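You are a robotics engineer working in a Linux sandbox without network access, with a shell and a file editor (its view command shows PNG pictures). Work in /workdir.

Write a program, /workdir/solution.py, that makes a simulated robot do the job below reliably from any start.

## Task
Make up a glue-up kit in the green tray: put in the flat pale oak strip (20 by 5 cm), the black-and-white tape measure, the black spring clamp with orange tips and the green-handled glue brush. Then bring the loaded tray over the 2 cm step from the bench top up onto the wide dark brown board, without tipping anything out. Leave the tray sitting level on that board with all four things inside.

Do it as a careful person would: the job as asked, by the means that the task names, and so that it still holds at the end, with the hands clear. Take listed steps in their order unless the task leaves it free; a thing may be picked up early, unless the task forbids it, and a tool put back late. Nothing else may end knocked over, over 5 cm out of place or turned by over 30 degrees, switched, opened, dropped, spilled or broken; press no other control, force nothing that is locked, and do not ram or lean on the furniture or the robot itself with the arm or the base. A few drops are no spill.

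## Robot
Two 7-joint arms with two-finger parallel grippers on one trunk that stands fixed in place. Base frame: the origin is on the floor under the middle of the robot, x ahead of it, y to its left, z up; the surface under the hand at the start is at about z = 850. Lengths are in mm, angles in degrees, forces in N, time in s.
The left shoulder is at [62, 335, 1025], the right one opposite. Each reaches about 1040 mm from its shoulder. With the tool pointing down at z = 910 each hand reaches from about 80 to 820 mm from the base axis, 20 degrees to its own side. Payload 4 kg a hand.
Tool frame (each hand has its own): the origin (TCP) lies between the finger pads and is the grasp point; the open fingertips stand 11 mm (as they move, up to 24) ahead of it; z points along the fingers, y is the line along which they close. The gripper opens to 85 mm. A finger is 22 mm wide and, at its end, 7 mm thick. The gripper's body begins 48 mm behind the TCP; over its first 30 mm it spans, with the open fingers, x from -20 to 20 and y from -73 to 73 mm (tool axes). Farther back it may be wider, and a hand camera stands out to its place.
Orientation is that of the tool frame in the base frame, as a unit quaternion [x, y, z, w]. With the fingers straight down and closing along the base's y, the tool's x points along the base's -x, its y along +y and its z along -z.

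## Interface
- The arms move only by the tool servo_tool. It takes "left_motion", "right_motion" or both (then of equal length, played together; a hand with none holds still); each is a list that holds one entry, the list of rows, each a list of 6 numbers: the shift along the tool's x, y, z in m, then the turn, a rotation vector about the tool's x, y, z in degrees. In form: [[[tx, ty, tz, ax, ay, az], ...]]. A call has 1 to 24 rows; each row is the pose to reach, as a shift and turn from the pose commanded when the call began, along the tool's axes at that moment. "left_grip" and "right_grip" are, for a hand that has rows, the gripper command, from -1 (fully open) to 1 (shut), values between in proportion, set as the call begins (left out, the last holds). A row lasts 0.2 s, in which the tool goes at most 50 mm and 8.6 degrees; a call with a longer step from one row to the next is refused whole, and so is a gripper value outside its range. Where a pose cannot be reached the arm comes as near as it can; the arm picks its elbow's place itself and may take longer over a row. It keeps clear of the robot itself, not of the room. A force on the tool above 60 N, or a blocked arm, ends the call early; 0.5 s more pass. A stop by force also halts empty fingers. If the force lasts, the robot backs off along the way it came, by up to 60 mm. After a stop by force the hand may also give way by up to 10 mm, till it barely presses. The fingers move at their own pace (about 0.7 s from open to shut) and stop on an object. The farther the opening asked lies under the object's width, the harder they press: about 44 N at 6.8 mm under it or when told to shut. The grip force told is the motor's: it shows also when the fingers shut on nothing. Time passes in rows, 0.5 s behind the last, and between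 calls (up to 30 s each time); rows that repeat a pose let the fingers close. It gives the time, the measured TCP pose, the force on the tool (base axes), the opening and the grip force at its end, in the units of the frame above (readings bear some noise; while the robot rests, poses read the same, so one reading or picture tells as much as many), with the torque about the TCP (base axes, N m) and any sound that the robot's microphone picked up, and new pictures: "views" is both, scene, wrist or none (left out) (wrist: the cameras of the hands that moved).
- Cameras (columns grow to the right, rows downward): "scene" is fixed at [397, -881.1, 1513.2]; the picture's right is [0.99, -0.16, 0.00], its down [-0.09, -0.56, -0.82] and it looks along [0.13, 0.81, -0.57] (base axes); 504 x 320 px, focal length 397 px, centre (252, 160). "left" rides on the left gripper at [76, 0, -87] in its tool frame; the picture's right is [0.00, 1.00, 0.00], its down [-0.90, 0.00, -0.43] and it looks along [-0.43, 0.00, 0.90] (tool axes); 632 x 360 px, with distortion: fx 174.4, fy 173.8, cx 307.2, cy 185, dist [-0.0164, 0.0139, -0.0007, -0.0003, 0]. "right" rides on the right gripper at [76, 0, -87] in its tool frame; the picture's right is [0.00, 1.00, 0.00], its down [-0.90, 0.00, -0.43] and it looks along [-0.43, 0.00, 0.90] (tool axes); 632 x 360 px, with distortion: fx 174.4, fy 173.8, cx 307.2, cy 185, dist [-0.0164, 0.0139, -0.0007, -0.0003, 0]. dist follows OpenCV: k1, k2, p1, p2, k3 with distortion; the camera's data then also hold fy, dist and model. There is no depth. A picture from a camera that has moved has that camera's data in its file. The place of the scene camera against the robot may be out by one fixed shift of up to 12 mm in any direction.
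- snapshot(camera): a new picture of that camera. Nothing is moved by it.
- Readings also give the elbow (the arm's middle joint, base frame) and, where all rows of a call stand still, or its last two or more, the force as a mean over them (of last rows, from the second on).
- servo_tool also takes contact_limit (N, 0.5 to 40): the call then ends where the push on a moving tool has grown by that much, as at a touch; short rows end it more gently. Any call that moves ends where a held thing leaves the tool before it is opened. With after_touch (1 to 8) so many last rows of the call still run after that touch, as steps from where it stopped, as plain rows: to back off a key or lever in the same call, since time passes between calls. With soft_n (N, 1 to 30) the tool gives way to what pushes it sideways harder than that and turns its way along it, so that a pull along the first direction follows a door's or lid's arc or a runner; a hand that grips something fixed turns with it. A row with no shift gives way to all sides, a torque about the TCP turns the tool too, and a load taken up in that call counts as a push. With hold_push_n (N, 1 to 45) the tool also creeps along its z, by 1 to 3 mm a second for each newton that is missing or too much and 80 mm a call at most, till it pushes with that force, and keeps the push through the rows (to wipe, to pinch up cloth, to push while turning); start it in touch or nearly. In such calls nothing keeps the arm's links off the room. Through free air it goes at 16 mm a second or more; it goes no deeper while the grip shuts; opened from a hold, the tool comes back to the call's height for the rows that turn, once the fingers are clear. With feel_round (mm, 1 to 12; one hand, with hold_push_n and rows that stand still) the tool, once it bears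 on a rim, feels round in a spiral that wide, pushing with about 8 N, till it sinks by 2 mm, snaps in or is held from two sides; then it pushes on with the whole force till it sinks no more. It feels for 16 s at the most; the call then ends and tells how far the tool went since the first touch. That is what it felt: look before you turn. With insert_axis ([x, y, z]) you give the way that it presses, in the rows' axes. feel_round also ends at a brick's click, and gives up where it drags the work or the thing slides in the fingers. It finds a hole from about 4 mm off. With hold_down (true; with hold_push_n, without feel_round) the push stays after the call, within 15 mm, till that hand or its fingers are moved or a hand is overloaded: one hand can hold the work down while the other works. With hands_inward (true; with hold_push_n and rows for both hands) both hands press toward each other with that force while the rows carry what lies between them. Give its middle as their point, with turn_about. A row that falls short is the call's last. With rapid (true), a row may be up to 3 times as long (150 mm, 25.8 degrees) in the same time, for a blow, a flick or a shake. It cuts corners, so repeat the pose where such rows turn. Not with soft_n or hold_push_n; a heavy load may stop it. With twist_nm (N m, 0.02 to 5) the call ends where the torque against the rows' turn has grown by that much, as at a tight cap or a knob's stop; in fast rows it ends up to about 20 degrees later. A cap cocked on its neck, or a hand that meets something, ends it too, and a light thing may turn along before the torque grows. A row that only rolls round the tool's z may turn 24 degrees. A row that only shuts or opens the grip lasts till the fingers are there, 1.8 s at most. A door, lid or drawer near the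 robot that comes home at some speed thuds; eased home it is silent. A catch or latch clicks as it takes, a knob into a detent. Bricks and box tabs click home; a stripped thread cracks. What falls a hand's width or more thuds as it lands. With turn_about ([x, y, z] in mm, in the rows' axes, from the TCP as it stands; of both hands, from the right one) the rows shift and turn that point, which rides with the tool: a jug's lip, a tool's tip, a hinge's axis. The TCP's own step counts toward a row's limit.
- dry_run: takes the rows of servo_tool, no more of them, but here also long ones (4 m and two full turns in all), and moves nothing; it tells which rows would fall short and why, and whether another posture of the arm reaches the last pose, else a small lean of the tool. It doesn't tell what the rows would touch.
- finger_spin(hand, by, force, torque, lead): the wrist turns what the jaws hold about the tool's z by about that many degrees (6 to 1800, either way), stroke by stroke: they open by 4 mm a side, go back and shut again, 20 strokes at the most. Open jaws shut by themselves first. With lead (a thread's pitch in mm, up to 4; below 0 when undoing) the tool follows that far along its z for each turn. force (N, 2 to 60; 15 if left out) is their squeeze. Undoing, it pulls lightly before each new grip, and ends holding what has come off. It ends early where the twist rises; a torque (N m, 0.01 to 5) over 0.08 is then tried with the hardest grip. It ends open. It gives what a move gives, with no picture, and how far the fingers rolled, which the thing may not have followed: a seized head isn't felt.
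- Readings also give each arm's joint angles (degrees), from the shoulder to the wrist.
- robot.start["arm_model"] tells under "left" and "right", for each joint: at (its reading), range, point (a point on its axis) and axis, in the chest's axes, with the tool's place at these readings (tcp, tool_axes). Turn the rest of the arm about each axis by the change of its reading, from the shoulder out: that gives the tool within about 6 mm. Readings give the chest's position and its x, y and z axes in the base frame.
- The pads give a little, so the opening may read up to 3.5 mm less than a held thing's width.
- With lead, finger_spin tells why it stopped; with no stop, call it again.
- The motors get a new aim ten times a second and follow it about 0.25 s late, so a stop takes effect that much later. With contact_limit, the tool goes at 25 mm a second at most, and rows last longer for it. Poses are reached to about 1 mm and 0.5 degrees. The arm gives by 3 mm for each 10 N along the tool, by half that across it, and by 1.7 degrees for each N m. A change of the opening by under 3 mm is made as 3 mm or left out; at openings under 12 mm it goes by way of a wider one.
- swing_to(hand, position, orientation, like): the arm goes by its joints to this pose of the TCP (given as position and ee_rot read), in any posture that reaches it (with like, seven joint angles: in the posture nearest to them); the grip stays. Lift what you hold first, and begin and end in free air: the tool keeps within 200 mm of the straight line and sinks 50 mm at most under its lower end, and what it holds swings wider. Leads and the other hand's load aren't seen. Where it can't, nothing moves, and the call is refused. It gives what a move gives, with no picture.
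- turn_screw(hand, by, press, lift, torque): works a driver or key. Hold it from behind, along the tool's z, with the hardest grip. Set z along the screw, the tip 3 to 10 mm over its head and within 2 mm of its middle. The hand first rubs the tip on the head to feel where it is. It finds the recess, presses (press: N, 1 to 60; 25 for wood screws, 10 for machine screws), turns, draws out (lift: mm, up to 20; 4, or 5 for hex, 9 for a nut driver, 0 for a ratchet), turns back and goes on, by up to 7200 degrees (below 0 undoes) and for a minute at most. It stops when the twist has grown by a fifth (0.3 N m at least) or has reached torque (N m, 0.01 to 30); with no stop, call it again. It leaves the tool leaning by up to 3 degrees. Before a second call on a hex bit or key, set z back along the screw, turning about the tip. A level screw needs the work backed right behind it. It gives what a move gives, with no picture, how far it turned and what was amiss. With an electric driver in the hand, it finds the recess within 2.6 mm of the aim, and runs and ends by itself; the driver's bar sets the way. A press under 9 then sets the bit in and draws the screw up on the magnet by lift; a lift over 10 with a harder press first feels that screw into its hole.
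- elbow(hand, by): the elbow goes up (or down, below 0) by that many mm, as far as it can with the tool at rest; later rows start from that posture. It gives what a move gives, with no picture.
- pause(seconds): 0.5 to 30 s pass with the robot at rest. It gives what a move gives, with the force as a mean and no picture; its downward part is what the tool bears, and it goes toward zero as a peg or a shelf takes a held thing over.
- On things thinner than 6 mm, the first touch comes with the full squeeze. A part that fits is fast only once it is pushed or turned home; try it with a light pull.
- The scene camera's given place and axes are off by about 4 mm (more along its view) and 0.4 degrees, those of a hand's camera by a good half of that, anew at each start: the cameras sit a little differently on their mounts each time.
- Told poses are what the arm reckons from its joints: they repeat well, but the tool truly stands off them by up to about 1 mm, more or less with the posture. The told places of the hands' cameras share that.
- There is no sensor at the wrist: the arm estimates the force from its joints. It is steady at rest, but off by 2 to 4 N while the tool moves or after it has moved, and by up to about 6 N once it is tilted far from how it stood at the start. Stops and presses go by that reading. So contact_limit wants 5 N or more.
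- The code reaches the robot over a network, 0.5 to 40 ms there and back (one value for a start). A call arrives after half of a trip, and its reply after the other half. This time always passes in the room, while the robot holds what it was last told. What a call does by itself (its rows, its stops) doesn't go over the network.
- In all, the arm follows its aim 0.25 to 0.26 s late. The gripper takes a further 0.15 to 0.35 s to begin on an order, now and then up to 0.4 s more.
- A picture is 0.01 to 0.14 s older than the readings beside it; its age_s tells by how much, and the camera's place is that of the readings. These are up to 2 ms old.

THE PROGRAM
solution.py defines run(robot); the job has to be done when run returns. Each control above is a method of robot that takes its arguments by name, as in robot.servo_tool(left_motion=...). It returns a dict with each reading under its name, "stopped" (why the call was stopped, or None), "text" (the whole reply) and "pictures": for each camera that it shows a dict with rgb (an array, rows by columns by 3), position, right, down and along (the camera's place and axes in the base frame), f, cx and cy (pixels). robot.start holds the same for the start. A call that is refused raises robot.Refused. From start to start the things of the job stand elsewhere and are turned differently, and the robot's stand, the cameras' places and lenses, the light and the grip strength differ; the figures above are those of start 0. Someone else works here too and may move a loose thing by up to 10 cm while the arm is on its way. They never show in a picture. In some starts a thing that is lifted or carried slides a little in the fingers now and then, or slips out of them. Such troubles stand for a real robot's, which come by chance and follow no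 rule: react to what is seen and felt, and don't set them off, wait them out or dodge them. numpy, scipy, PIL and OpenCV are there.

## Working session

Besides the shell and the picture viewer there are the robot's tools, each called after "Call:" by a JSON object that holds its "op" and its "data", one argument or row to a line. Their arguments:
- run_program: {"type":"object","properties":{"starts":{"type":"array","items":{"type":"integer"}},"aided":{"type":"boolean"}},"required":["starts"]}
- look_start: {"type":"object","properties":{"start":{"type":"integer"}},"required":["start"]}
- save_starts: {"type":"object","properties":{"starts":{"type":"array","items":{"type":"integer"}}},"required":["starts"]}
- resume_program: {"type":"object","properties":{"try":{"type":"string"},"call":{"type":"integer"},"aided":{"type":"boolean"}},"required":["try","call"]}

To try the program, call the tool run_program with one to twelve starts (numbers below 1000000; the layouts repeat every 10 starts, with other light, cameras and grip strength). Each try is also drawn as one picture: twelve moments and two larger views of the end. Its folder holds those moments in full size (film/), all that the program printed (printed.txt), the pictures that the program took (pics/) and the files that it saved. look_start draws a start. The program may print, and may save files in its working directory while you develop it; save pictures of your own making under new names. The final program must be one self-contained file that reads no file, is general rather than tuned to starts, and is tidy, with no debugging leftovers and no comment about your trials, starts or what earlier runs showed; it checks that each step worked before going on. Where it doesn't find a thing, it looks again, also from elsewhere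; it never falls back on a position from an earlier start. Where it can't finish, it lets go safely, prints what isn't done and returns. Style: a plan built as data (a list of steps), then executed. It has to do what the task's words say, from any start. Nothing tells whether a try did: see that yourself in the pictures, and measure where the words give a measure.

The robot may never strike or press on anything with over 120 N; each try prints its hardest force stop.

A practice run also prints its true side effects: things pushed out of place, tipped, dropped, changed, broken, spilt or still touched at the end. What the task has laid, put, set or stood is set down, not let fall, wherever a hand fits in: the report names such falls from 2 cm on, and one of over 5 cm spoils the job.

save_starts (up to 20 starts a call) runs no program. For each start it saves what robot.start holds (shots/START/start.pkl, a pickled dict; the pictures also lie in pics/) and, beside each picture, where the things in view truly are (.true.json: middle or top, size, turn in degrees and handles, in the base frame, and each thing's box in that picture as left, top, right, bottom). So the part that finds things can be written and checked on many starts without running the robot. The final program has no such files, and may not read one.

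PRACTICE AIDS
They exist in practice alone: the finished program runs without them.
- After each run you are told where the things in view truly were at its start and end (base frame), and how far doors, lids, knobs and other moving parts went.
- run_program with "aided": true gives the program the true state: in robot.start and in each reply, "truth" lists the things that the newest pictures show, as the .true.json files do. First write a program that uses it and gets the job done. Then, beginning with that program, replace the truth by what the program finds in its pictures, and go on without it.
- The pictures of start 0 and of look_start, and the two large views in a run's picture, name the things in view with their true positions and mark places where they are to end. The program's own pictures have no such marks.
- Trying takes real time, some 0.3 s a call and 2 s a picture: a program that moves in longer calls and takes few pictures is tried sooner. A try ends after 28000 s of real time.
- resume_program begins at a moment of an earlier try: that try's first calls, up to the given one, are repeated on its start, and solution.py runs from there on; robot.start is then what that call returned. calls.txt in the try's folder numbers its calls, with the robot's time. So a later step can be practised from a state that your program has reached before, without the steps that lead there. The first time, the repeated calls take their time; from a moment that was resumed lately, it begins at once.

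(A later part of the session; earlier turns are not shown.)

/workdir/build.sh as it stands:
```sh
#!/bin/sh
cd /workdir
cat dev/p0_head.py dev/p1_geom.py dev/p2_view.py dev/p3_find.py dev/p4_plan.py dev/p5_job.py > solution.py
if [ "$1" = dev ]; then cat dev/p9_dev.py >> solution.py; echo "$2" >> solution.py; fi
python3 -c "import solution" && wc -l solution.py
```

Call:
{"op": "run_program", "data": {
  "starts": [230,231,233,235,238,239],
  "aided": true
}}

```text
start 230: the program ran to its end; ended at 441 s after 215 calls; force stops 0; side effects: none; picture: runs/029_start230/film.png
truly, at the start (base frame, mm): oak offcut middle [599.0, 201.0, 859.0], turned 5.0 degrees; green order tray middle [390.0, -154.0, 875.0], turned -1.0 degrees; glue brush middle [444.0, 323.0, 856.0], turned -166.0 degrees; spring clamp middle [299.0, 115.0, 862.0], turned -103.0 degrees; tape measure middle [735.0, -44.0, 883.0], turned 168.0 degrees; short walnut board middle [850.0, -275.0, 861.0], turned -160.0 degrees; pencil middle [430.0, 16.0, 928.0], turned -120.0 degrees; pencil middle [458.0, 16.0, 928.0], turned -60.0 degrees; pencil middle [416.0, 39.0, 928.0], turned 180.0 degrees; pencil middle [430.0, 62.0, 928.0], turned 120.0 degrees; pencil middle [472.0, 39.0, 928.0], turned 0.0 degrees; pencil middle [458.0, 62.0, 928.0], turned 60.0 degrees; pencil cup middle [444.0, 39.0, 893.0], turned 0.0 degrees; g clamp middle [620.0, 100.0, 863.0], turned 25.0 degrees
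truly, at the end (base frame, mm): oak offcut middle [878.0, -326.0, 885.0], turned 28.0 degrees; green order tray middle [856.0, -279.0, 897.0], turned -152.0 degrees; glue brush middle [869.0, -323.0, 900.0], turned 28.0 degrees; spring clamp middle [829.0, -294.0, 888.0], turned -153.0 degrees; tape measure middle [913.0, -220.0, 892.0], turned -146.0 degrees; short walnut board middle [850.0, -275.0, 861.0], turned -160.0 degrees
Setback while trying to put the oak strip in the tray: injected drop
Setback while trying to put the tape measure in the tray: injected drop
Done: the tray stands on the board with all four things in it.

start 231: the program ran to its end; ended at 639 s after 294 calls; force stops 0; side effects: none; picture: runs/029_start231/film.png
truly, at the start (base frame, mm): oak offcut middle [630.0, 277.0, 859.0], turned 5.0 degrees; green order tray middle [577.0, -211.0, 875.0], turned 95.0 degrees; glue brush middle [428.0, 377.0, 856.0], turned -62.0 degrees; spring clamp middle [309.0, 39.0, 862.0], turned -171.0 degrees; tape measure middle [711.0, -17.0, 883.0], turned 33.0 degrees; short walnut board middle [862.0, -70.0, 861.0], turned -85.0 degrees; pencil middle [460.0, 138.0, 928.0], turned 120.0 degrees; pencil middle [446.0, 115.0, 928.0], turned 180.0 degrees; pencil middle [488.0, 138.0, 928.0], turned 60.0 degrees; pencil middle [460.0, 92.0, 928.0], turned -120.0 degrees; pencil middle [502.0, 115.0, 928.0], turned 0.0 degrees; pencil middle [488.0, 92.0, 928.0], turned -60.0 degrees; pencil cup middle [474.0, 115.0, 893.0], turned 0.0 degrees; g clamp middle [650.0, 176.0, 863.0], turned 25.0 degrees
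truly, at the end (base frame, mm): oak offcut middle [495.0, -238.0, 863.0], turned -84.0 degrees; green order tray middle [546.0, -230.0, 875.0], turned 95.0 degrees; glue brush middle [372.0, -221.0, 856.0], turned -90.0 degrees; spring clamp middle [516.0, -246.0, 886.0], turned 88.0 degrees; tape measure middle [573.0, -151.0, 888.0], turned -177.0 degrees; short walnut board middle [862.0, -70.0, 861.0], turned -85.0 degrees
Setback while trying to put the oak strip in the tray: injected drop
Setback while trying to put the tape measure in the tray: injected drop
Setback while trying to put the spring clamp in the tray: injected drop
Setback while trying to put the glue brush in the tray: the brush met something above its place
Setback while trying to put the glue brush in the tray: neither hand can bring the brush to its place
Setback while trying to put the glue brush in the tray: neither hand can bring the brush to its place
Setback while trying to put the glue brush in the tray: neither hand can bring the brush to its place
Setback while trying to put the glue brush in the tray: neither hand can bring the brush to its place
Setback while trying to put the glue brush in the tray: neither hand can bring the brush to its place
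Setback while trying to put the glue brush in the tray: neither hand can bring the brush to its place
Not done: put the glue brush in the tray
Not done: bring the tray up onto the board
Not done: take the hands clear and look at the result

start 233: the program ran to its end; ended at 479 s after 235 calls; force stops 0; side effects: none; picture: runs/029_start233/film.png
truly, at the start (base frame, mm): oak offcut middle [541.0, 443.0, 859.0], turned 102.0 degrees; green order tray middle [527.0, -178.0, 875.0], turned -73.0 degrees; glue brush middle [417.0, 400.0, 856.0], turned 66.0 degrees; spring clamp middle [337.0, 86.0, 862.0], turned 138.0 degrees; tape measure middle [758.0, 30.0, 883.0], turned 88.0 degrees; short walnut board middle [921.0, -41.0, 861.0], turned -101.0 degrees; pencil middle [460.0, 130.0, 928.0], turned 120.0 degrees; pencil middle [446.0, 107.0, 928.0], turned 180.0 degrees; pencil middle [488.0, 130.0, 928.0], turned 60.0 degrees; pencil middle [460.0, 84.0, 928.0], turned -120.0 degrees; pencil middle [502.0, 107.0, 928.0], turned 0.0 degrees; pencil middle [488.0, 84.0, 928.0], turned -60.0 degrees; pencil cup middle [474.0, 107.0, 893.0], turned 0.0 degrees; g clamp middle [650.0, 168.0, 863.0], turned 25.0 degrees
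truly, at the end (base frame, mm): oak offcut middle [966.0, -52.0, 885.0], turned -109.0 degrees; green order tray middle [917.0, -35.0, 897.0], turned -108.0 degrees; glue brush middle [959.0, -47.0, 902.0], turned 71.0 degrees; spring clamp middle [924.0, -4.0, 888.0], turned -110.0 degrees; tape measure middle [871.0, -103.0, 892.0], turned 67.0 degrees; short walnut board middle [921.0, -41.0, 861.0], turned -101.0 degrees
Setback while trying to put the tape measure in the tray: injected drop
Setback while trying to put the glue brush in the tray: the brush is not between the fingers as planned
Setback while trying to put the glue brush in the tray: stopped in row 8 (left hand): the held thing left the tool; the commanded pose is now the measured one
Done: the tray stands on the board with all four things in it.

start 235: the program ran to its end; ended at 740 s after 329 calls; force stops 0; side effects: none; picture: runs/029_start235/film.png
truly, at the start (base frame, mm): oak offcut middle [575.0, 372.0, 859.0], turned 90.0 degrees; green order tray middle [381.0, -197.0, 875.0], turned 106.0 degrees; glue brush middle [374.0, 329.0, 856.0], turned -152.0 degrees; spring clamp middle [312.0, 153.0, 862.0], turned 55.0 degrees; tape measure middle [588.0, -70.0, 883.0], turned -127.0 degrees; short walnut board middle [843.0, -208.0, 861.0], turned -105.0 degrees; pencil middle [510.0, 67.0, 928.0], turned -120.0 degrees; pencil middle [538.0, 67.0, 928.0], turned -60.0 degrees; pencil middle [510.0, 113.0, 928.0], turned 120.0 degrees; pencil middle [496.0, 90.0, 928.0], turned 180.0 degrees; pencil middle [538.0, 113.0, 928.0], turned 60.0 degrees; pencil middle [552.0, 90.0, 928.0], turned 0.0 degrees; pencil cup middle [524.0, 90.0, 893.0], turned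 0.0 degrees; g clamp middle [700.0, 150.0, 863.0], turned 25.0 degrees
truly, at the end (base frame, mm): oak offcut middle [712.0, -298.0, 882.0], turned -153.0 degrees; green order tray middle [692.0, -254.0, 890.0], turned -153.0 degrees; glue brush middle [617.0, -260.0, 903.0], turned -3.0 degrees; spring clamp middle [644.0, -221.0, 876.0], turned 25.0 degrees; tape measure middle [736.0, -198.0, 907.0], turned 125.0 degrees; short walnut board middle [843.0, -208.0, 861.0], turned -105.0 degrees
Setback while trying to put the oak strip in the tray: injected drop
Setback while trying to put the tape measure in the tray: injected drop
Setback while trying to put the spring clamp in the tray: injected drop
Setback while trying to put the glue brush in the tray: injected drop
Setback while trying to put the glue brush in the tray: neither hand can bring the brush to its place
Setback while trying to bring the tray up onto the board: injected drop
Setback while trying to bring the tray up onto the board: neither hand can bring the tray to its place
Setback while trying to put the glue brush in the tray: neither hand can bring the brush to its place
Setback while trying to put the glue brush in the tray: neither hand can bring the brush to its place
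Setback while trying to put the glue brush in the tray: neither hand can bring the brush to its place
Setback while trying to put the glue brush in the tray: neither hand can bring the brush to its place
Setback while trying to put the glue brush in the tray: neither hand can bring the brush to its place
Not done: put the glue brush in the tray
Not done: bring the tray up onto the board
Not done: take the hands clear and look at the result

start 238: the program ran to its end; ended at 756 s after 365 calls; force stops 0; side effects: none; picture: runs/029_start238/film.png
truly, at the start (base frame, mm): oak offcut middle [630.0, 192.0, 859.0], turned 5.0 degrees; green order tray middle [372.0, -146.0, 875.0], turned 92.0 degrees; glue brush middle [494.0, 267.0, 856.0], turned 5.0 degrees; spring clamp middle [347.0, 159.0, 862.0], turned 129.0 degrees; tape measure middle [605.0, -66.0, 883.0], turned 56.0 degrees; short walnut board middle [870.0, -109.0, 861.0], turned 88.0 degrees; pencil middle [460.0, 53.0, 928.0], turned 120.0 degrees; pencil middle [488.0, 53.0, 928.0], turned 60.0 degrees; pencil middle [446.0, 30.0, 928.0], turned 180.0 degrees; pencil middle [502.0, 30.0, 928.0], turned 0.0 degrees; pencil middle [460.0, 7.0, 928.0], turned -120.0 degrees; pencil middle [488.0, 7.0, 928.0], turned -60.0 degrees; pencil cup middle [474.0, 30.0, 893.0], turned 0.0 degrees; g clamp middle [650.0, 91.0, 863.0], turned 25.0 degrees
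truly, at the end (base frame, mm): oak offcut middle [916.0, -117.0, 885.0], turned 74.0 degrees; green order tray middle [869.0, -109.0, 897.0], turned 73.0 degrees; glue brush middle [904.0, -114.0, 900.0], turned -108.0 degrees; spring clamp middle [815.0, -115.0, 888.0], turned -108.0 degrees; tape measure middle [866.0, -24.0, 909.0], turned 161.0 degrees; short walnut board middle [870.0, -109.0, 861.0], turned 88.0 degrees
Setback while trying to put the oak strip in the tray: stopped in row 8 (left hand): the held thing left the tool; the commanded pose is now the measured one
Setback while trying to put the oak strip in the tray: injected drop
Setback while trying to put the oak strip in the tray: stopped in row 8 (left hand): the held thing left the tool; the commanded pose is now the measured one
Setback while trying to put the tape measure in the tray: injected drop
Setback while trying to put the spring clamp in the tray: injected drop
Setback while trying to put the glue brush in the tray: the brush is not between the fingers as planned
Setback while trying to put the glue brush in the tray: stopped in row 7 (left hand): the held thing left the tool; the commanded pose is now the measured one
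Setback while trying to bring the tray up onto the board: injected drop
Done: the tray stands on the board with all four things in it.

start 239: the program ran to its end; ended at 410 s after 211 calls; force stops 0; side effects: none; picture: runs/029_start239/film.png
truly, at the start (base frame, mm): oak offcut middle [630.0, 190.0, 859.0], turned 5.0 degrees; green order tray middle [398.0, -217.0, 875.0], turned 27.0 degrees; glue brush middle [330.0, 322.0, 856.0], turned 179.0 degrees; spring clamp middle [265.0, 159.0, 862.0], turned 52.0 degrees; tape measure middle [624.0, -62.0, 883.0], turned 30.0 degrees; short walnut board middle [812.0, -288.0, 861.0], turned -150.0 degrees; pencil middle [460.0, 52.0, 928.0], turned 120.0 degrees; pencil middle [446.0, 29.0, 928.0], turned 180.0 degrees; pencil middle [488.0, 52.0, 928.0], turned 60.0 degrees; pencil middle [460.0, 6.0, 928.0], turned -120.0 degrees; pencil middle [502.0, 29.0, 928.0], turned 0.0 degrees; pencil middle [488.0, 6.0, 928.0], turned -60.0 degrees; pencil cup middle [474.0, 29.0, 893.0], turned 0.0 degrees; g clamp middle [650.0, 90.0, 863.0], turned 25.0 degrees
truly, at the end (base frame, mm): oak offcut middle [841.0, -332.0, 885.0], turned 29.0 degrees; green order tray middle [816.0, -287.0, 897.0], turned 29.0 degrees; glue brush middle [839.0, -325.0, 900.0], turned 30.0 degrees; spring clamp middle [787.0, -302.0, 888.0], turned -151.0 degrees; tape measure middle [874.0, -227.0, 892.0], turned 28.0 degrees; short walnut board middle [812.0, -288.0, 861.0], turned -150.0 degrees
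Setback while trying to put the tape measure in the tray: injected drop
Setback while trying to put the glue brush in the tray: injected drop
Done: the tray stands on the board with all four things in it.
```

```bash
cd /workdir; for r in 231 235; do grep -E "^GRASP|INJECT|SETBACK|BAD|^real|RELAY" runs/029_start$r/dev.txt | uniq | awk '!s[$0]++' | cut -c1-118 | head -34; echo; done; grep -h ^real runs/029*/dev.txt; python3 -c "
import cv2,glob,numpy as np
ims=[]
for r in (231,235):
    f=cv2.imread(f'runs/029_start{r}/film.png'); ims.append(f[600:,:636])
cv2.imwrite('v/a.png',np.hstack(ims))"
```

```text
GRASP strip left grip -3.4,0.0,26,180,-15 open 62 goal 566,-208,854,-85 
INJECT strip 0.67 639,-33,947,-35,0.0,0.2
SETBACK in carry injected drop
GRASP strip left grip -5.5,0.0,27,180,-25 open 62 goal 554,-229,854,-84 
GRASP tape right grip -4.0,0.0,50,180,-15 open 54 goal 594,-302,854,6.4 
INJECT tape 0.75 632,-212,940,15,0.2,-0.1
    locate tape ok 0 at 581,-235,864,5.7,12,0.0 q0.41 s3.3 moved 56 err -11,-1.3,18,4.7 TILT101 BAD
    locate tape ok 0 at 561,-238,854,-4.6 q0.35 s1.8 moved 3 err 8.7,0.6,7.5,-5.6 TILT101 BAD
GRASP tape right grip 0.0,0.0,47,180,0.0 open 54 goal 569,-153,854,5.2 
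GRASP clamp right grip 19,0.0,26,0.0,0.0 open 79 goal 571,-256,854,96 
INJECT clamp 0.91 532,-215,950,107,0.2,0.1
GRASP clamp right grip 8.1,0.0,28,180,-25 open 69 goal 525,-249,872,95 
    locate clamp ok 0 at 530,-209,870,122,7.2,11 q0.34 s1.2 moved 2 err 6.9,4.2,10,0.4 TILT13 BAD
GRASP brush left grip -9.2,0.0,29,180,-15 open 38 goal 512,-232,872,-85 
    locate brush ok 0 at 424,384,850,298 q0.54 s1.3 moved 4 err -7.6,0.1,0.0,0.4 BAD
SETBACK in set_down the brush met something above its place
CARRY brush left grip -9.2,0.0,29,180,-15 open 38 goal 372,-218,850,270 RELAY
SET_DOWN brush left grip -9.2,0.0,29,180,-15 open 38 goal 372,-218,850,270 RELAY
    locate tape ok 0 at 578,-155,888,-9.2,25,3.4 q0.40 s4.0 moved 6 err -4.9,4.2,42,-12 TILT101 BAD
SETBACK in approach neither hand can bring the brush to its place
    locate tape ok 0 at 579,-155,888,-9.2,25,3.4 q0.40 s4.0 moved 1 err -5.4,4.2,42,-12 TILT101 BAD
    locate tape ok 0 at 579,-154,888,-9.2,25,3.4 q0.40 s4.0 moved 0 err -5.5,3.7,42,-12 TILT101 BAD
    locate tape ok 0 at 579,-155,888,-9.2,25,3.4 q0.39 s4.0 moved 0 err -5.9,4.2,42,-12 TILT101 BAD
    locate tape ok 0 at 579,-155,888,-9.2,25,3.4 q0.39 s4.0 moved 0 err -5.4,4.2,42,-12 TILT101 BAD
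    locate tape ok 0 at 579,-155,888,-9.2,25,3.4 q0.40 s4.0 moved 1 err -5.9,4.2,42,-12 TILT101 BAD
real 1119 cpu 161 MB 404

GRASP strip left grip 0.0,0.0,24,0.0,0.0 open 72 goal 370,-201,854,105 
INJECT strip 0.89 346,-114,942,96,-0.2,0.0
SETBACK in carry injected drop
GRASP strip right grip 0.0,0.0,24,0.0,0.0 open 72 goal 370,-202,854,105 
GRASP tape right grip 0.0,0.0,47,0.0,0.0 open 54 goal 423,-267,854,-165 
INJECT tape 0.94 443,-242,940,-159,-0.1,0.1
    locate tape ok 0 at 383,-266,861,-179,16,1.6 q0.53 s2.8 moved 48 err -12,1.2,21,-7.3 TILT124 BAD
    locate tape ok 0 at 382,-268,861,-178,16,1.6 q0.43 s1.8 moved 2 err -13,0.1,21,-6.1 TILT124 BAD
GRASP tape right grip 0.0,0.0,47,0.0,0.0 open 54 goal 406,-272,854,-167 
    locate tape ok 0 at 378,-265,861,-183,16,1.6 q0.27 s0.9 moved 4 err -17,2.9,21,-11 TILT124 BAD
    locate tape ok 0 at 401,-273,854,-173 q0.47 s2.0 moved 4 err -5.0,-0.3,7.5,-9.2 TILT101 BAD
GRASP clamp left grip 19,0.0,26,0.0,0.0 open 79 goal 382,-166,854,102 
INJECT clamp 0.79 368,-91,951,90,0.0,0.2
    locate clamp ok 0 at 382,-103,887,90,25,2.0 q0.41 s2.9 moved 18 err 8.2,-1.2,34,0.0 TILT27 BAD
    locate clamp ok 0 at 382,-102,887,90,25,2.0 q0.33 s2.0 moved 1 err 8.7,-1.7,34,0.3 TILT27 BAD
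GRASP clamp right grip 19,0.0,26,0.0,0.0 open 79 goal 384,-171,854,-77 
    locate clamp ok 0 at 382,-104,887,90,25,2.0 q0.21 s1.4 moved 1 err 7.4,-1.7,34,0.3 TILT27 BAD
GRASP brush left grip -5.0,0.0,27,180,0.0 open 38 goal 316,-209,872,-76 
INJECT brush 0.83 326,-113,952,-90,0.3,-0.0
    locate brush ok 0 at 364,-231,864,107,2.6,-20 q0.31 s4.1 moved 124 err 102,61,-8.0,-152 TILT84 BAD
SETBACK in approach neither hand can bring the brush to its place
    locate brush ok 0 at 364,-232,864,107,2.6,-20 q0.31 s3.3 moved 0 err 103,61,-8.0,-152 TILT84 BAD
GRASP tray right grip 4.2,-78,40,0.0,-15 open 15 goal 843,-207,872,-105 
INJECT tray 0.71 699,-257,907,-154,-0.2,4.2
    locate tray ok 0 at 702,-258,850,-154 q0.44 s2.1 moved 2 err -7.3,7.7,0.0,-1.0 TILT6 BAD
    locate tape ok 0 at 733,-205,884,-76,14,-3.4 q0.46 s3.0 moved 20 err -4.7,6.3,22,-21 TILT104 BAD
SETBACK in approach neither hand can bring the tray to its place
    locate tape ok 0 at 734,-206,884,-76,14,-3.4 q0.48 s3.0 moved 0 err -5.2,5.9,22,-21 TILT104 BAD
    locate tape ok 0 at 734,-206,884,-77,14,-3.4 q0.48 s3.0 moved 0 err -5.3,6.6,22,-22 TILT104 BAD
    locate tape ok 0 at 734,-206,884,-77,14,-3.4 q0.47 s3.0 moved 0 err -5.3,6.6,22,-22 TILT104 BAD
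    locate tape ok 0 at 733,-206,884,-77,14,-3.4 q0.47 s3.0 moved 1 err -4.6,6.7,22,-22 TILT104 BAD
    locate tape ok 0 at 734,-207,884,-77,14,-3.4 q0.48 s3.0 moved 1 err -5.7,6.8,22,-22 TILT104 BAD
    locate tape ok 0 at 734,-206,884,-77,14,-3.4 q0.49 s3.0 moved 1 err -5.6,6.1,22,-22 TILT104 BAD
real 1242 cpu 179 MB 436

real 697 cpu 72 MB 312
real 1119 cpu 161 MB 404
real 751 cpu 76 MB 331
real 1242 cpu 179 MB 436
real 1124 cpu 147 MB 364
real 621 cpu 63 MB 325
```

View /workdir/v/a.png

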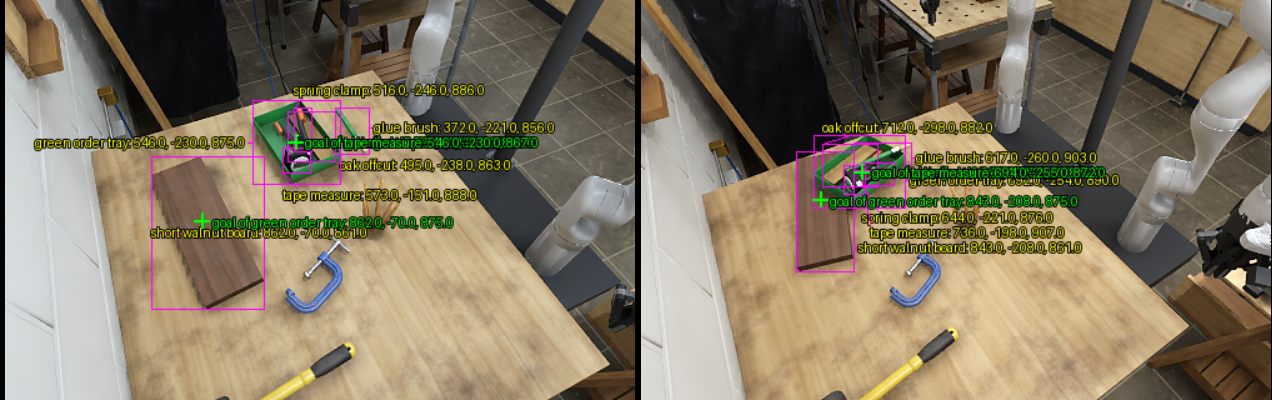

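```bash
cd /workdir && grep -E -B1 "^APPROACH tray" runs/026_start212/dev.txt runs/026_start215/dev.txt | cut -c1-140; grep -A3 -E "^APPROACH tray" runs/026_start212/dev.txt runs/026_start215/dev.txt | cut -c1-100; ./build.sh dev "
SHAPES['tray'][0].holds=[Hold((0, side * 78.5, 25), 3, 42, roll=-4.5 * side) for side in (1,-1)]
_init3=Rig.__init__
def _i(self,robot):
    robot.start.setdefault('chest position',[0,0,1025]); robot.start['pictures'].setdefault('scene',{'rgb':np.zeros(3)}); _init3(self,robot)
Rig.__init__=_i"
```

```text
runs/026_start212/dev.txt-    locate clamp ok 0 at 601,-307,854,-29 q0.31 s1.3 moved 4 err 0.1,3.4,0.5,0.2
runs/026_start212/dev.txt:APPROACH tray
--
runs/026_start215/dev.txt-    locate clamp ok 0 at 370,-225,854,-76 q0.39 s2.0 moved 4 err -0.6,-1.3,0.5,-0.8
runs/026_start215/dev.txt:APPROACH tray
runs/026_start212/dev.txt:APPROACH tray
runs/026_start212/dev.txt-  #140 t275.2 servo r 599,-390,1100,149,0.2,0.3 m18 gap 24.8 F -0.2,-0.8,-
runs/026_start212/dev.txt-  #141 t279.0 swing r 591,-241,1100,149,-45,0.2 m44 gap 24.8 F 0.2,-0.5,-1
runs/026_start212/dev.txt-  #142 t280.3 servo r 591,-241,1100,149,-45,0.2 m44 gap 14.9 F 0.1,-0.5,-1
--
runs/026_start215/dev.txt:APPROACH tray
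runs/026_start215/dev.txt-  #116 t216.4 servo l 388,-132,1100,105,-0.1,-0.1 m15 gap 24.1 F 2.0,-0.5,
runs/026_start215/dev.txt-  #117 t221.0 swing l 299,560,1130,-140,-0.0,-0.1 m25 gap 24.1 F 2.0,0.0,-
runs/026_start215/dev.txt-  #118 t227.0 swing r 321,-252,1100,-75,-15,0.0 m28 gap 40.3 F -1.1,0.8,-0
1620 solution.py
```

```bash
cd /workdir && ls && ls runs | tail -30 && wc -l dev/*.py && cat build.sh
```

```text
a.txt
b.txt
build.sh
col.py
data.py
dev
dev_v1
dev_v2
ed.py
flips.py
lg.sh
mont.py
pics
proj.py
runs
sh.py
shots
solution.py
solution_v2_10of10.py
start0
t1.py
t10.py
t11.py
t12.py
t13.py
t14.py
t15.py
t16.py
t17.py
t18.py
t19.py
t2.py
t3.py
t4.py
t5.py
t6.py
t7.py
t8.py
t9.py
tr.py
v
vdev.py
024_start203
024_start204
024_start205
024_start206
024_start207
024_start208
024_start209
025_start202
025_start205
025_start209
026_start210
026_start211
026_start212
026_start213
026_start214
026_start215
026_start216
026_start217
026_start218
026_start219
026_start222
026_start225
027_start216
028_start216
029_start230
029_start231
029_start233
029_start235
029_start238
029_start239
    64 dev/base.py
    25 dev/e1.py
    50 dev/e10.py
    32 dev/e11.py
    72 dev/e12.py
    28 dev/e13.py
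    16 dev/e14.py
    13 dev/e15.py
    24 dev/e2.py
    45 dev/e3.py
    44 dev/e4.py
    20 dev/e5.py
    27 dev/e6.py
    24 dev/e7.py
    18 dev/e8.py
    26 dev/e9.py
    31 dev/p0_head.py
   176 dev/p1_geom.py
   163 dev/p2_view.py
   311 dev/p3_find.py
   258 dev/p4_plan.py
   589 dev/p5_job.py
    86 dev/p9_dev.py
  2142 total
#!/bin/sh
cd /workdir
cat dev/p0_head.py dev/p1_geom.py dev/p2_view.py dev/p3_find.py dev/p4_plan.py dev/p5_job.py > solution.py
if [ "$1" = dev ]; then cat dev/p9_dev.py >> solution.py; echo "$2" >> solution.py; fi
python3 -c "import solution" && wc -l solution.py
```

```bash
cd /workdir && cat dev/p0_head.py dev/p1_geom.py dev/p2_view.py
```

```text
"""Packs a glue-up kit into the green tray and sets the tray on the dark brown board.

The things are found by fitting their shapes to the pictures. Grips, places and routes are chosen by their cost
on a height map of the bench. The job itself is PLAN, at the end of this file: a list of steps, each with a test
of whether it is done. Lengths are in mm, angles in degrees and forces in N.
"""
import collections
import contextlib
import copy
import dataclasses
import functools
import itertools
import math

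import cv2
import numpy as np
from scipy.spatial.transform import Rotation

HANDS = ("left", "right")
UPPER_ARM, FOREARM, WRIST_TO_TCP = 420.8, 314.4, 309.5

BENCH = 850.0                           # the height of the bench top
WORK_AREA = (100, 1250, -650, 800)      # where the bench is looked for: x from, x to, y from, y to
FREE_AIR = 1100.0                       # at this height a hand is clear of all that stands on the bench
LOOK_BACK = 90.0                        # this far before a grip the hand stops for a look
RELEASE = 8.0                           # the jaws open by this much to let go

TRAY_INSIDE = np.array([117.0, 77.0])   # half its inner length and width
TRAY_FLOOR, TRAY_RIM = 3.5, 50.0        # heights over its underside


# ---------------------------------------------------------------- geometry
# A pose is [x, y, z, heading, tilt, roll]. A hand's heading is the bearing of the tool's -x (away from its
# camera), its tilt leans the fingers toward that bearing and its roll leans them along the closing line.
# A thing's pose, its place, is that of the middle of its underside.

def spin(axis, degrees):
    """Rotation matrices about the base's x (0), y (1) or z (2)."""
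    a = np.radians(degrees)
    i, j = (axis + 1) % 3, (axis + 2) % 3
    m = np.zeros(np.shape(a) + (3, 3))
    m[..., axis, axis] = 1
    m[..., i, i] = m[..., j, j] = np.cos(a)
    m[..., j, i] = np.sin(a)
    m[..., i, j] = -np.sin(a)
    return m


def axes_of(pose):
    pose = np.asarray(pose, float)
    return spin(2, pose[..., 3]) @ spin(1, -pose[..., 4]) @ spin(0, pose[..., 5])


def tool_axes(pose):
    return axes_of(pose) * [-1, 1, -1]


def pose_from(position, axes):
    angles = (np.arctan2(axes[..., 1, 0], axes[..., 0, 0]), np.arcsin(np.clip(axes[..., 2, 0], -1, 1)),
              np.arctan2(axes[..., 2, 1], axes[..., 2, 2]))
    return np.concatenate([position, np.degrees(np.stack(angles, -1))], -1)


def hand_pose(readings, hand):
    axes = Rotation.from_quat(readings[hand + "_ee_rot"]).as_matrix() * [-1, 1, -1]
    return pose_from(readings[hand + "_position"], axes)


def flat(x, y, z, heading=0):
    return np.array([x, y, z, heading, 0, 0], float)


def from_thing(place, points):
    """Points in a thing's own frame in the base frame, for one place or many."""
    return points @ np.swapaxes(axes_of(place), -1, -2) + place[..., None, :3]


def from_tool(pose, points):
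    return from_thing(pose, points * [-1, 1, -1])


def compose(place, local):
    """Poses that are given in a thing's frame, in the base frame."""
    axes = axes_of(place)
    return pose_from(place[..., :3] + (axes @ local[..., :3, None])[..., 0], axes @ axes_of(local))


def relative(place, pose):
    """A pose that is given in the base frame, in a thing's frame."""
    axes = axes_of(place)
    return pose_from((pose[:3] - place[:3]) @ axes, axes.T @ axes_of(pose))


def wrap(degrees, period=360):
    return (degrees + period / 2) % period - period / 2


def apart(a, b):
    """How far places or poses lie apart, a degree counting as a millimetre."""
    return np.hypot(np.linalg.norm((a - b)[..., :3], axis=-1), np.linalg.norm(wrap((a - b)[..., 3:]), axis=-1))


def raised(pose, by):
    out = np.array(pose, float)
    out[..., 2] += by
    return out


def backed(pose, by):
    """The pose drawn back along the fingers."""
    out = np.array(pose, float)
    out[..., :3] -= by * tool_axes(out)[..., 2]
    return out


def subdivide(way, step, turn):
    """The poses along a way, without its first, at most step mm and turn degrees apart."""
    out = []
    for a, b in zip(way[:-1], way[1:]):
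        count = int(max(np.linalg.norm((b - a)[:3]) / step, np.abs(b - a)[3:].sum() / turn)) + 1
        out.extend(np.linspace(a, b, count + 1)[1:])
    return np.array(out)


def combinations(*axes):
    return np.array(list(itertools.product(*axes)), float)


def flat_places(xs, ys, z, headings):
    return combinations(xs, ys, [z], headings, [0], [0])


def box(x, y, z, pitch=None):
    """The corners of a box, or with pitch (one, or one for each axis) a lattice of points on its faces."""
    if pitch is None:
        return combinations(x, y, z)
    spans = np.array([x, y, z], float)
    points = combinations(*map(np.linspace, *spans.T, np.int32(np.ptp(spans, axis=1) / pitch) + 2))
    return points[((points == points.min(0)) | (points == points.max(0))).any(1)]


def fingertip(opening):
    """How far the fingertips stand ahead of the TCP."""
    return math.sqrt(57.15 ** 2 - (opening / 2 - 5.5) ** 2) - 32.7


def hand_boxes(opening):
    """The hand's bulk as boxes in the tool frame: first the fingers, then the body."""
    tip, half = fingertip(opening), opening / 2
    elbow = 61 + 12 * opening / 85
    finger = [((-11, 11), (half, half + 7), (tip - 7, tip)),
              ((-11, 11), (half, half + 12), (tip - 39, tip - 7)),
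              ((-14, 14), (half, half + 29), (tip - 58, tip - 40)),
              ((-17, 17), (half + 10, (half + 29 + elbow) / 2), (tip - 75, tip - 56)),
              ((-20, 20), (30, elbow), (-88, tip - 70))]
    fingers = [(x, (side * y[0], side * y[1]), z) for x, y, z in finger for side in (1, -1)]
    body = [((-20, 20), (-40, 40), (-100, -48)), ((-38, 38), (-38, 38), (-310, -100)),
            ((-55, -35), (-20, 20), (-120, -83)), ((38, 100), (-24, 24), (-122, -83)),
            ((35, 80), (-47, 47), (-172, -135))]
    return fingers, body


@functools.lru_cache(None)
def hand_points(opening, fine=True):
    """Points on the hand; the fine ones lie so close that a thin wall cannot pass between them."""
    fingers, body = hand_boxes(opening)
    return np.vstack([box(*b, (12, 3, 12) if fine else 13) for b in fingers[:6]]
                     + [box(*b, 30) for b in fingers[6:] + body])


def arm_lines(shoulder, pose):
    """The line from the shoulder to the wrist at these poses, and the forearm's direction with the elbow up."""
    line = backed(pose, WRIST_TO_TCP)[..., :3] - shoulder
    span = np.linalg.norm(line, axis=-1, keepdims=True)
    ahead = line / span
    above = [0, 0, 1] - ahead[..., 2:] * ahead
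    above /= np.linalg.norm(above, axis=-1, keepdims=True) + 1e-9
    cos = np.clip((span ** 2 + FOREARM ** 2 - UPPER_ARM ** 2) / (2 * span * FOREARM), -1, 1)
    return line, cos * ahead - np.sqrt(1 - cos ** 2) * above


def posture(shoulder, pose):
    """The joint angles with which the arm, elbow up, reaches this pose; the two arms mirror each other."""
    line, forearm = arm_lines(shoulder, pose)
    bearing, side = math.degrees(math.atan2(line[1], line[0])), math.copysign(1, shoulder[1])
    links = [line - FOREARM * forearm, forearm] @ spin(2, bearing)
    upper, lower = np.degrees(np.arctan2(links[:, 0], links[:, 2])).tolist()
    wrist = (spin(2, bearing) @ spin(1, lower)).T @ tool_axes(pose)
    turn, bend, twist = Rotation.from_matrix(wrist).as_euler("ZYZ", degrees=True).tolist()
    return [-side * bearing, upper, 0, wrap(lower - upper), side * turn, bend, side * wrap(twist + 180)]


def reach_margin(shoulder, pose):
    """How far (mm or degrees) the arm, elbow up, stays from its limits at these poses."""
    pose = np.asarray(pose, float)
    line, forearm = arm_lines(shoulder, pose)
    span, forearm = np.linalg.norm(line, axis=-1), (forearm[..., None, :] @ tool_axes(pose))[..., 0, :]
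    bend = np.degrees(np.arccos(np.clip(forearm[..., 2], -1, 1)))
    twist = np.degrees(np.abs(np.arctan2(forearm[..., 1], forearm[..., 0])))
    plan = line[..., :2]
    out = np.linalg.norm(plan, axis=-1)
    past_trunk = shoulder[:2] + np.clip(-plan @ shoulder[:2] / out ** 2, 0, 1)[..., None] * plan
    off_trunk, off_shoulder = (np.linalg.norm(v, axis=-1) for v in (past_trunk, (pose[..., :3] - shoulder)[..., :2]))
    return np.min([UPPER_ARM + FOREARM - 5 - span, span - 270, out - 120, off_trunk - 180, off_shoulder - 160,
                   114 - bend, bend - 12, 166 - twist], axis=0)


# ---------------------------------------------------------------- pictures

def ramp(value, none, full):
    return np.clip((value - none) / (full - none), 0, 1)


def sample(image, pixels):
    """The image's values at these pixels (any leading shape), 0 outside it."""
    out = cv2.remap(image, pixels.reshape(-1, pixels.shape[-2], 2).astype(np.float32), None, cv2.INTER_LINEAR)
    return out.reshape(pixels.shape[:-1] + image.shape[2:])


def ground(area, cell, z):
    """A lattice of points over area (x from, x to, y from, y to), rows by y and columns by x."""
    x, y = np.meshgrid(np.arange(area[0], area[1], cell), np.arange(area[2], area[3], cell))
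    return np.stack([x, y, np.full(x.shape, z)], -1).astype(np.float32)


class View:
    """One picture, with the robot masked out and its colours told against the bench's own.
    One that is washed out by too much light is masked out whole."""

    def __init__(self, picture, robot_bulk):
        self.lens = picture
        self.eye = np.asarray(picture["position"], np.float32)
        self.axes = np.array([picture["right"], picture["down"], picture["along"]], np.float32).T
        self.on_hand = "dist" in picture
        rgb = picture["rgb"].astype(np.float32)
        self.clear = self._unhidden(robot_bulk)
        wood, not_washed_out = self._bench_colour(rgb)
        self.tone = np.log((cv2.GaussianBlur(rgb, (0, 0), 0.6) + 4) / (wood + 4))
        self.usable = bool(not_washed_out > 0.45)
        self.on_bench = self.clear = self.clear * self.usable
        self.maps = {}

    def confine(self, area):
        """Leaves out what lies beyond the bench, for all but the vivid colours."""
        points = ground(np.add(area, [14, -10, 14, -10]), 4, BENCH).reshape(-1, 3)
        pixels = self.pixels(points[(points - self.eye) @ self.axes[:, 2] > 15])
        inside = cv2.fillConvexPoly(np.zeros_like(self.clear), cv2.convexHull(pixels.astype(np.int32)), 1)
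        self.on_bench = self.clear * inside
        return self

    def without(self, cover):
        """The same view, less what a convex cloud of points covers."""
        view, free = copy.copy(self), self._unhidden([cover])
        view.clear, view.on_bench = self.clear * free, self.on_bench * free
        return view

    def mask(self, kind):
        return self.clear if kind in ("green", "orange", "pencil") else self.on_bench

    def pixels(self, points):
        local = (np.asarray(points, np.float32) - self.eye) @ self.axes
        depth = np.maximum(local[..., 2], 1e-3)
        x, y = np.clip(local[..., 0] / depth, -3, 3), np.clip(local[..., 1] / depth, -3, 3)
        if self.on_hand:
            k1, k2, p1, p2, k3 = (float(k) for k in self.lens["dist"])
            r2 = np.minimum(x * x + y * y, 6)
            scale = 1 + r2 * (k1 + r2 * (k2 + r2 * k3))
            x, y = (x * scale + 2 * p1 * x * y + p2 * (r2 + 2 * x * x),
                    y * scale + 2 * p2 * x * y + p1 * (r2 + 2 * y * y))
        return np.stack([self.lens["cx"] + self.lens["f"] * x,
                         self.lens["cy"] + self.lens.get("fy", self.lens["f"]) * y], -1)

    def weight(self, kind, points):
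        """How much this view counts at these points: 0 where hidden, more where it sees finely."""
        ray = np.asarray(points, np.float32) - self.eye
        far = np.linalg.norm(ray, axis=-1)
        fine = self.lens["f"] / far * np.abs(ray[..., 2]) / far
        return sample(self.mask(kind), self.pixels(points)) * fine * (1 if self.on_hand else 0.7)

    def _unhidden(self, bulk):
        hidden = np.zeros(self.lens["rgb"].shape[:2], np.uint8)
        for points in bulk:
            own_housing = np.linalg.norm(points - self.eye, axis=1).min() < 20
            points = points[(points - self.eye) @ self.axes[:, 2] > 15]
            if len(points) > 2 and not own_housing:
                cv2.fillConvexPoly(hidden, cv2.convexHull(self.pixels(points).astype(np.int32)), 1)
        hidden = cv2.dilate(hidden, np.ones((9, 9), np.uint8))
        hidden[[0, 1, -2, -1]] = hidden[:, [0, 1, -2, -1]] = 1
        return (1 - hidden).astype(np.float32)

    def _bench_colour(self, rgb):
        """The usual colour of the light wood in the picture, and the share of it that is not washed out."""
        pixels = self.pixels(ground(WORK_AREA, 8, BENCH))
        seen = sample(rgb, pixels)[sample(self.clear, pixels) > 0.9]
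        red, green, blue = seen.T
        wood = seen[(red > 0.85 * green) & (green > 0.75 * red) & ((green > 1.12 * blue) | (green > 250))]
        if len(wood) < 20:
            return np.full(3, 200, np.float32), 0
        wood = wood[wood[:, 1] > 0.6 * np.percentile(wood[:, 1], 90)]
        return np.median(wood, axis=0), np.mean(wood[:, 1] < 251)

    def colour(self, kind, blur=0):
        """How much each pixel looks like that kind of surface, from 0 to 1."""
        if (kind, blur) not in self.maps:
            if blur:
                self.maps[kind, blur] = cv2.GaussianBlur(self.colour(kind), (0, 0), blur)
            else:
                red, light, blue = np.moveaxis(self.tone, -1, 0)
                self.maps[kind, blur] = COLOURS[kind](light, red - light, blue - light)
        return self.maps[kind, blur]


# Each rule takes a pixel's lightness, redness and blueness as logarithms against the bench's colour.
COLOURS = {
    "any": lambda l, r, b: np.stack([l, r, 1.5 * b], -1),
    "green": lambda l, r, b: ramp(-r - np.maximum(b, 0), 0.12, 0.45),
    "brown": lambda l, r, b: np.min([ramp(l, -0.22, -0.4), ramp(r + b, 0.07, 0.16), ramp(b, -0.08, 0),
                                     ramp(r, -0.02, 0.05), ramp(r, 0.4, 0.3)], axis=0),
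    "orange": lambda l, r, b: ramp(r + 0.3 * np.minimum(b + 0.15, 0) + 0.25 * np.minimum(l + 0.3, 0), 0.11, 0.24),
    "grey": lambda l, r, b: np.min([np.maximum(ramp(b - r, 0.13, 0.3), ramp(l, -1.0, -1.5) * ramp(r, 0.22, 0.1)),
                                    ramp(b, 0.62, 0.48), ramp(r, -0.45, -0.3),
                                    np.maximum(ramp(l, 0.05, -0.1), ramp(b, 0.19, 0.25))], axis=0),
    "black": lambda l, r, b: ramp(l, -0.7, -1.2) * ramp(r, 0.12, 0) * ramp(r, -0.5, -0.35),
    "white": lambda l, r, b: ramp(l, -0.45, -0.2) * ramp(b, 0.13, 0.22) * ramp(r, -0.35, -0.25),
    "pencil": lambda l, r, b: np.min([ramp(r, 0.03, 0.11), ramp(b, -0.1, -0.23), ramp(l, 0.15, -0.05)], axis=0),
    "oak": lambda l, r, b: np.min([ramp(b, 0.0, -0.08), ramp(b, -0.5, -0.35), ramp(r, -0.25, -0.15),
                                   ramp(r, 0.25, 0.17)], axis=0),
    "bench": lambda l, r, b: np.min([ramp(l, -0.6, -0.4), ramp(abs(r), 0.16, 0.1), ramp(b - r, 0.22, 0.14),
                                     ramp(b, -0.3, -0.2)], axis=0),
    "wood": lambda l, r, b: np.min([ramp(b - r, 0.25, 0.15), ramp(b + 0.8 * r, -0.38, -0.25), ramp(r, -0.25, -0.15),
                                    ramp(l, -1.5, -1.1)], axis=0),
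    "clutter": lambda l, r, b: 1 - np.max([COLOURS[kind](l, r, b) for kind in ("wood", "green", "brown")]
                                          + [ramp(l, 0.04, 0.12)], axis=0),
}


def robot_bulk(readings, shoulders):
    """Both arms as a list of convex point clouds."""
    bulk = []
    for hand in HANDS:
        pose = hand_pose(readings, hand)
        fingers, body = hand_boxes(min(readings[hand + "_finger_gap"], 85))
        bulk += [from_tool(pose, box(*b, 20)) for b in fingers + body]
        joints = [shoulders[hand] - [0, 0, 280], shoulders[hand], np.array(readings[hand + "_elbow"]),
                  backed(pose, WRIST_TO_TCP)[:3]]
        link = box(*[(-42, 42)] * 3)
        bulk += [np.vstack([a + link, b + link]) for a, b in zip(joints[:-1], joints[1:])]
    return bulk


def mount_error(view, pose, opening):
    """How far a hand camera sits from its told place (tool frame), found by fitting the edges of the finger pads."""
    tip, face, back = fingertip(opening), opening / 2 + 1, opening / 2 + 7.4
    pad = np.array([(11, back, tip - 37), (11, face, tip - 37), (-11, face, tip - 37),
                    (-11, face, tip), (11, face, tip), (11, back, tip)])
    lines = pad[[(0, 1), (1, 2), (2, 3), (3, 4), (4, 5), (5, 0), (1, 4)], :]
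    lines = np.vstack([lines, lines * [1, -1, 1]])
    points = np.linspace(lines[:, 0], lines[:, 1], 9, axis=1)[:, 1:-1].reshape(-1, 3)
    along = np.repeat(np.diff(view.pixels(from_tool(pose, lines)), axis=1)[:, 0], 7, axis=0)
    lengths = np.linalg.norm(along, axis=1)
    normals = along[:, ::-1] * [1, -1] / lengths[:, None]
    error = np.zeros(3)
    for step, blur in ((3, 1.8), (1, 1.0), (0.3, 0.7)):
        trials = error + step * combinations(*[range(-3, 4)] * 3)
        pixels, image = view.pixels(from_tool(pose, points - trials[:, None])), view.colour("any", blur)
        contrast = np.abs(sample(image, pixels + blur * normals) - sample(image, pixels - blur * normals))[..., 0]
        error = trials[np.argmax(contrast / (contrast + 0.6) @ lengths)]
    return error
```

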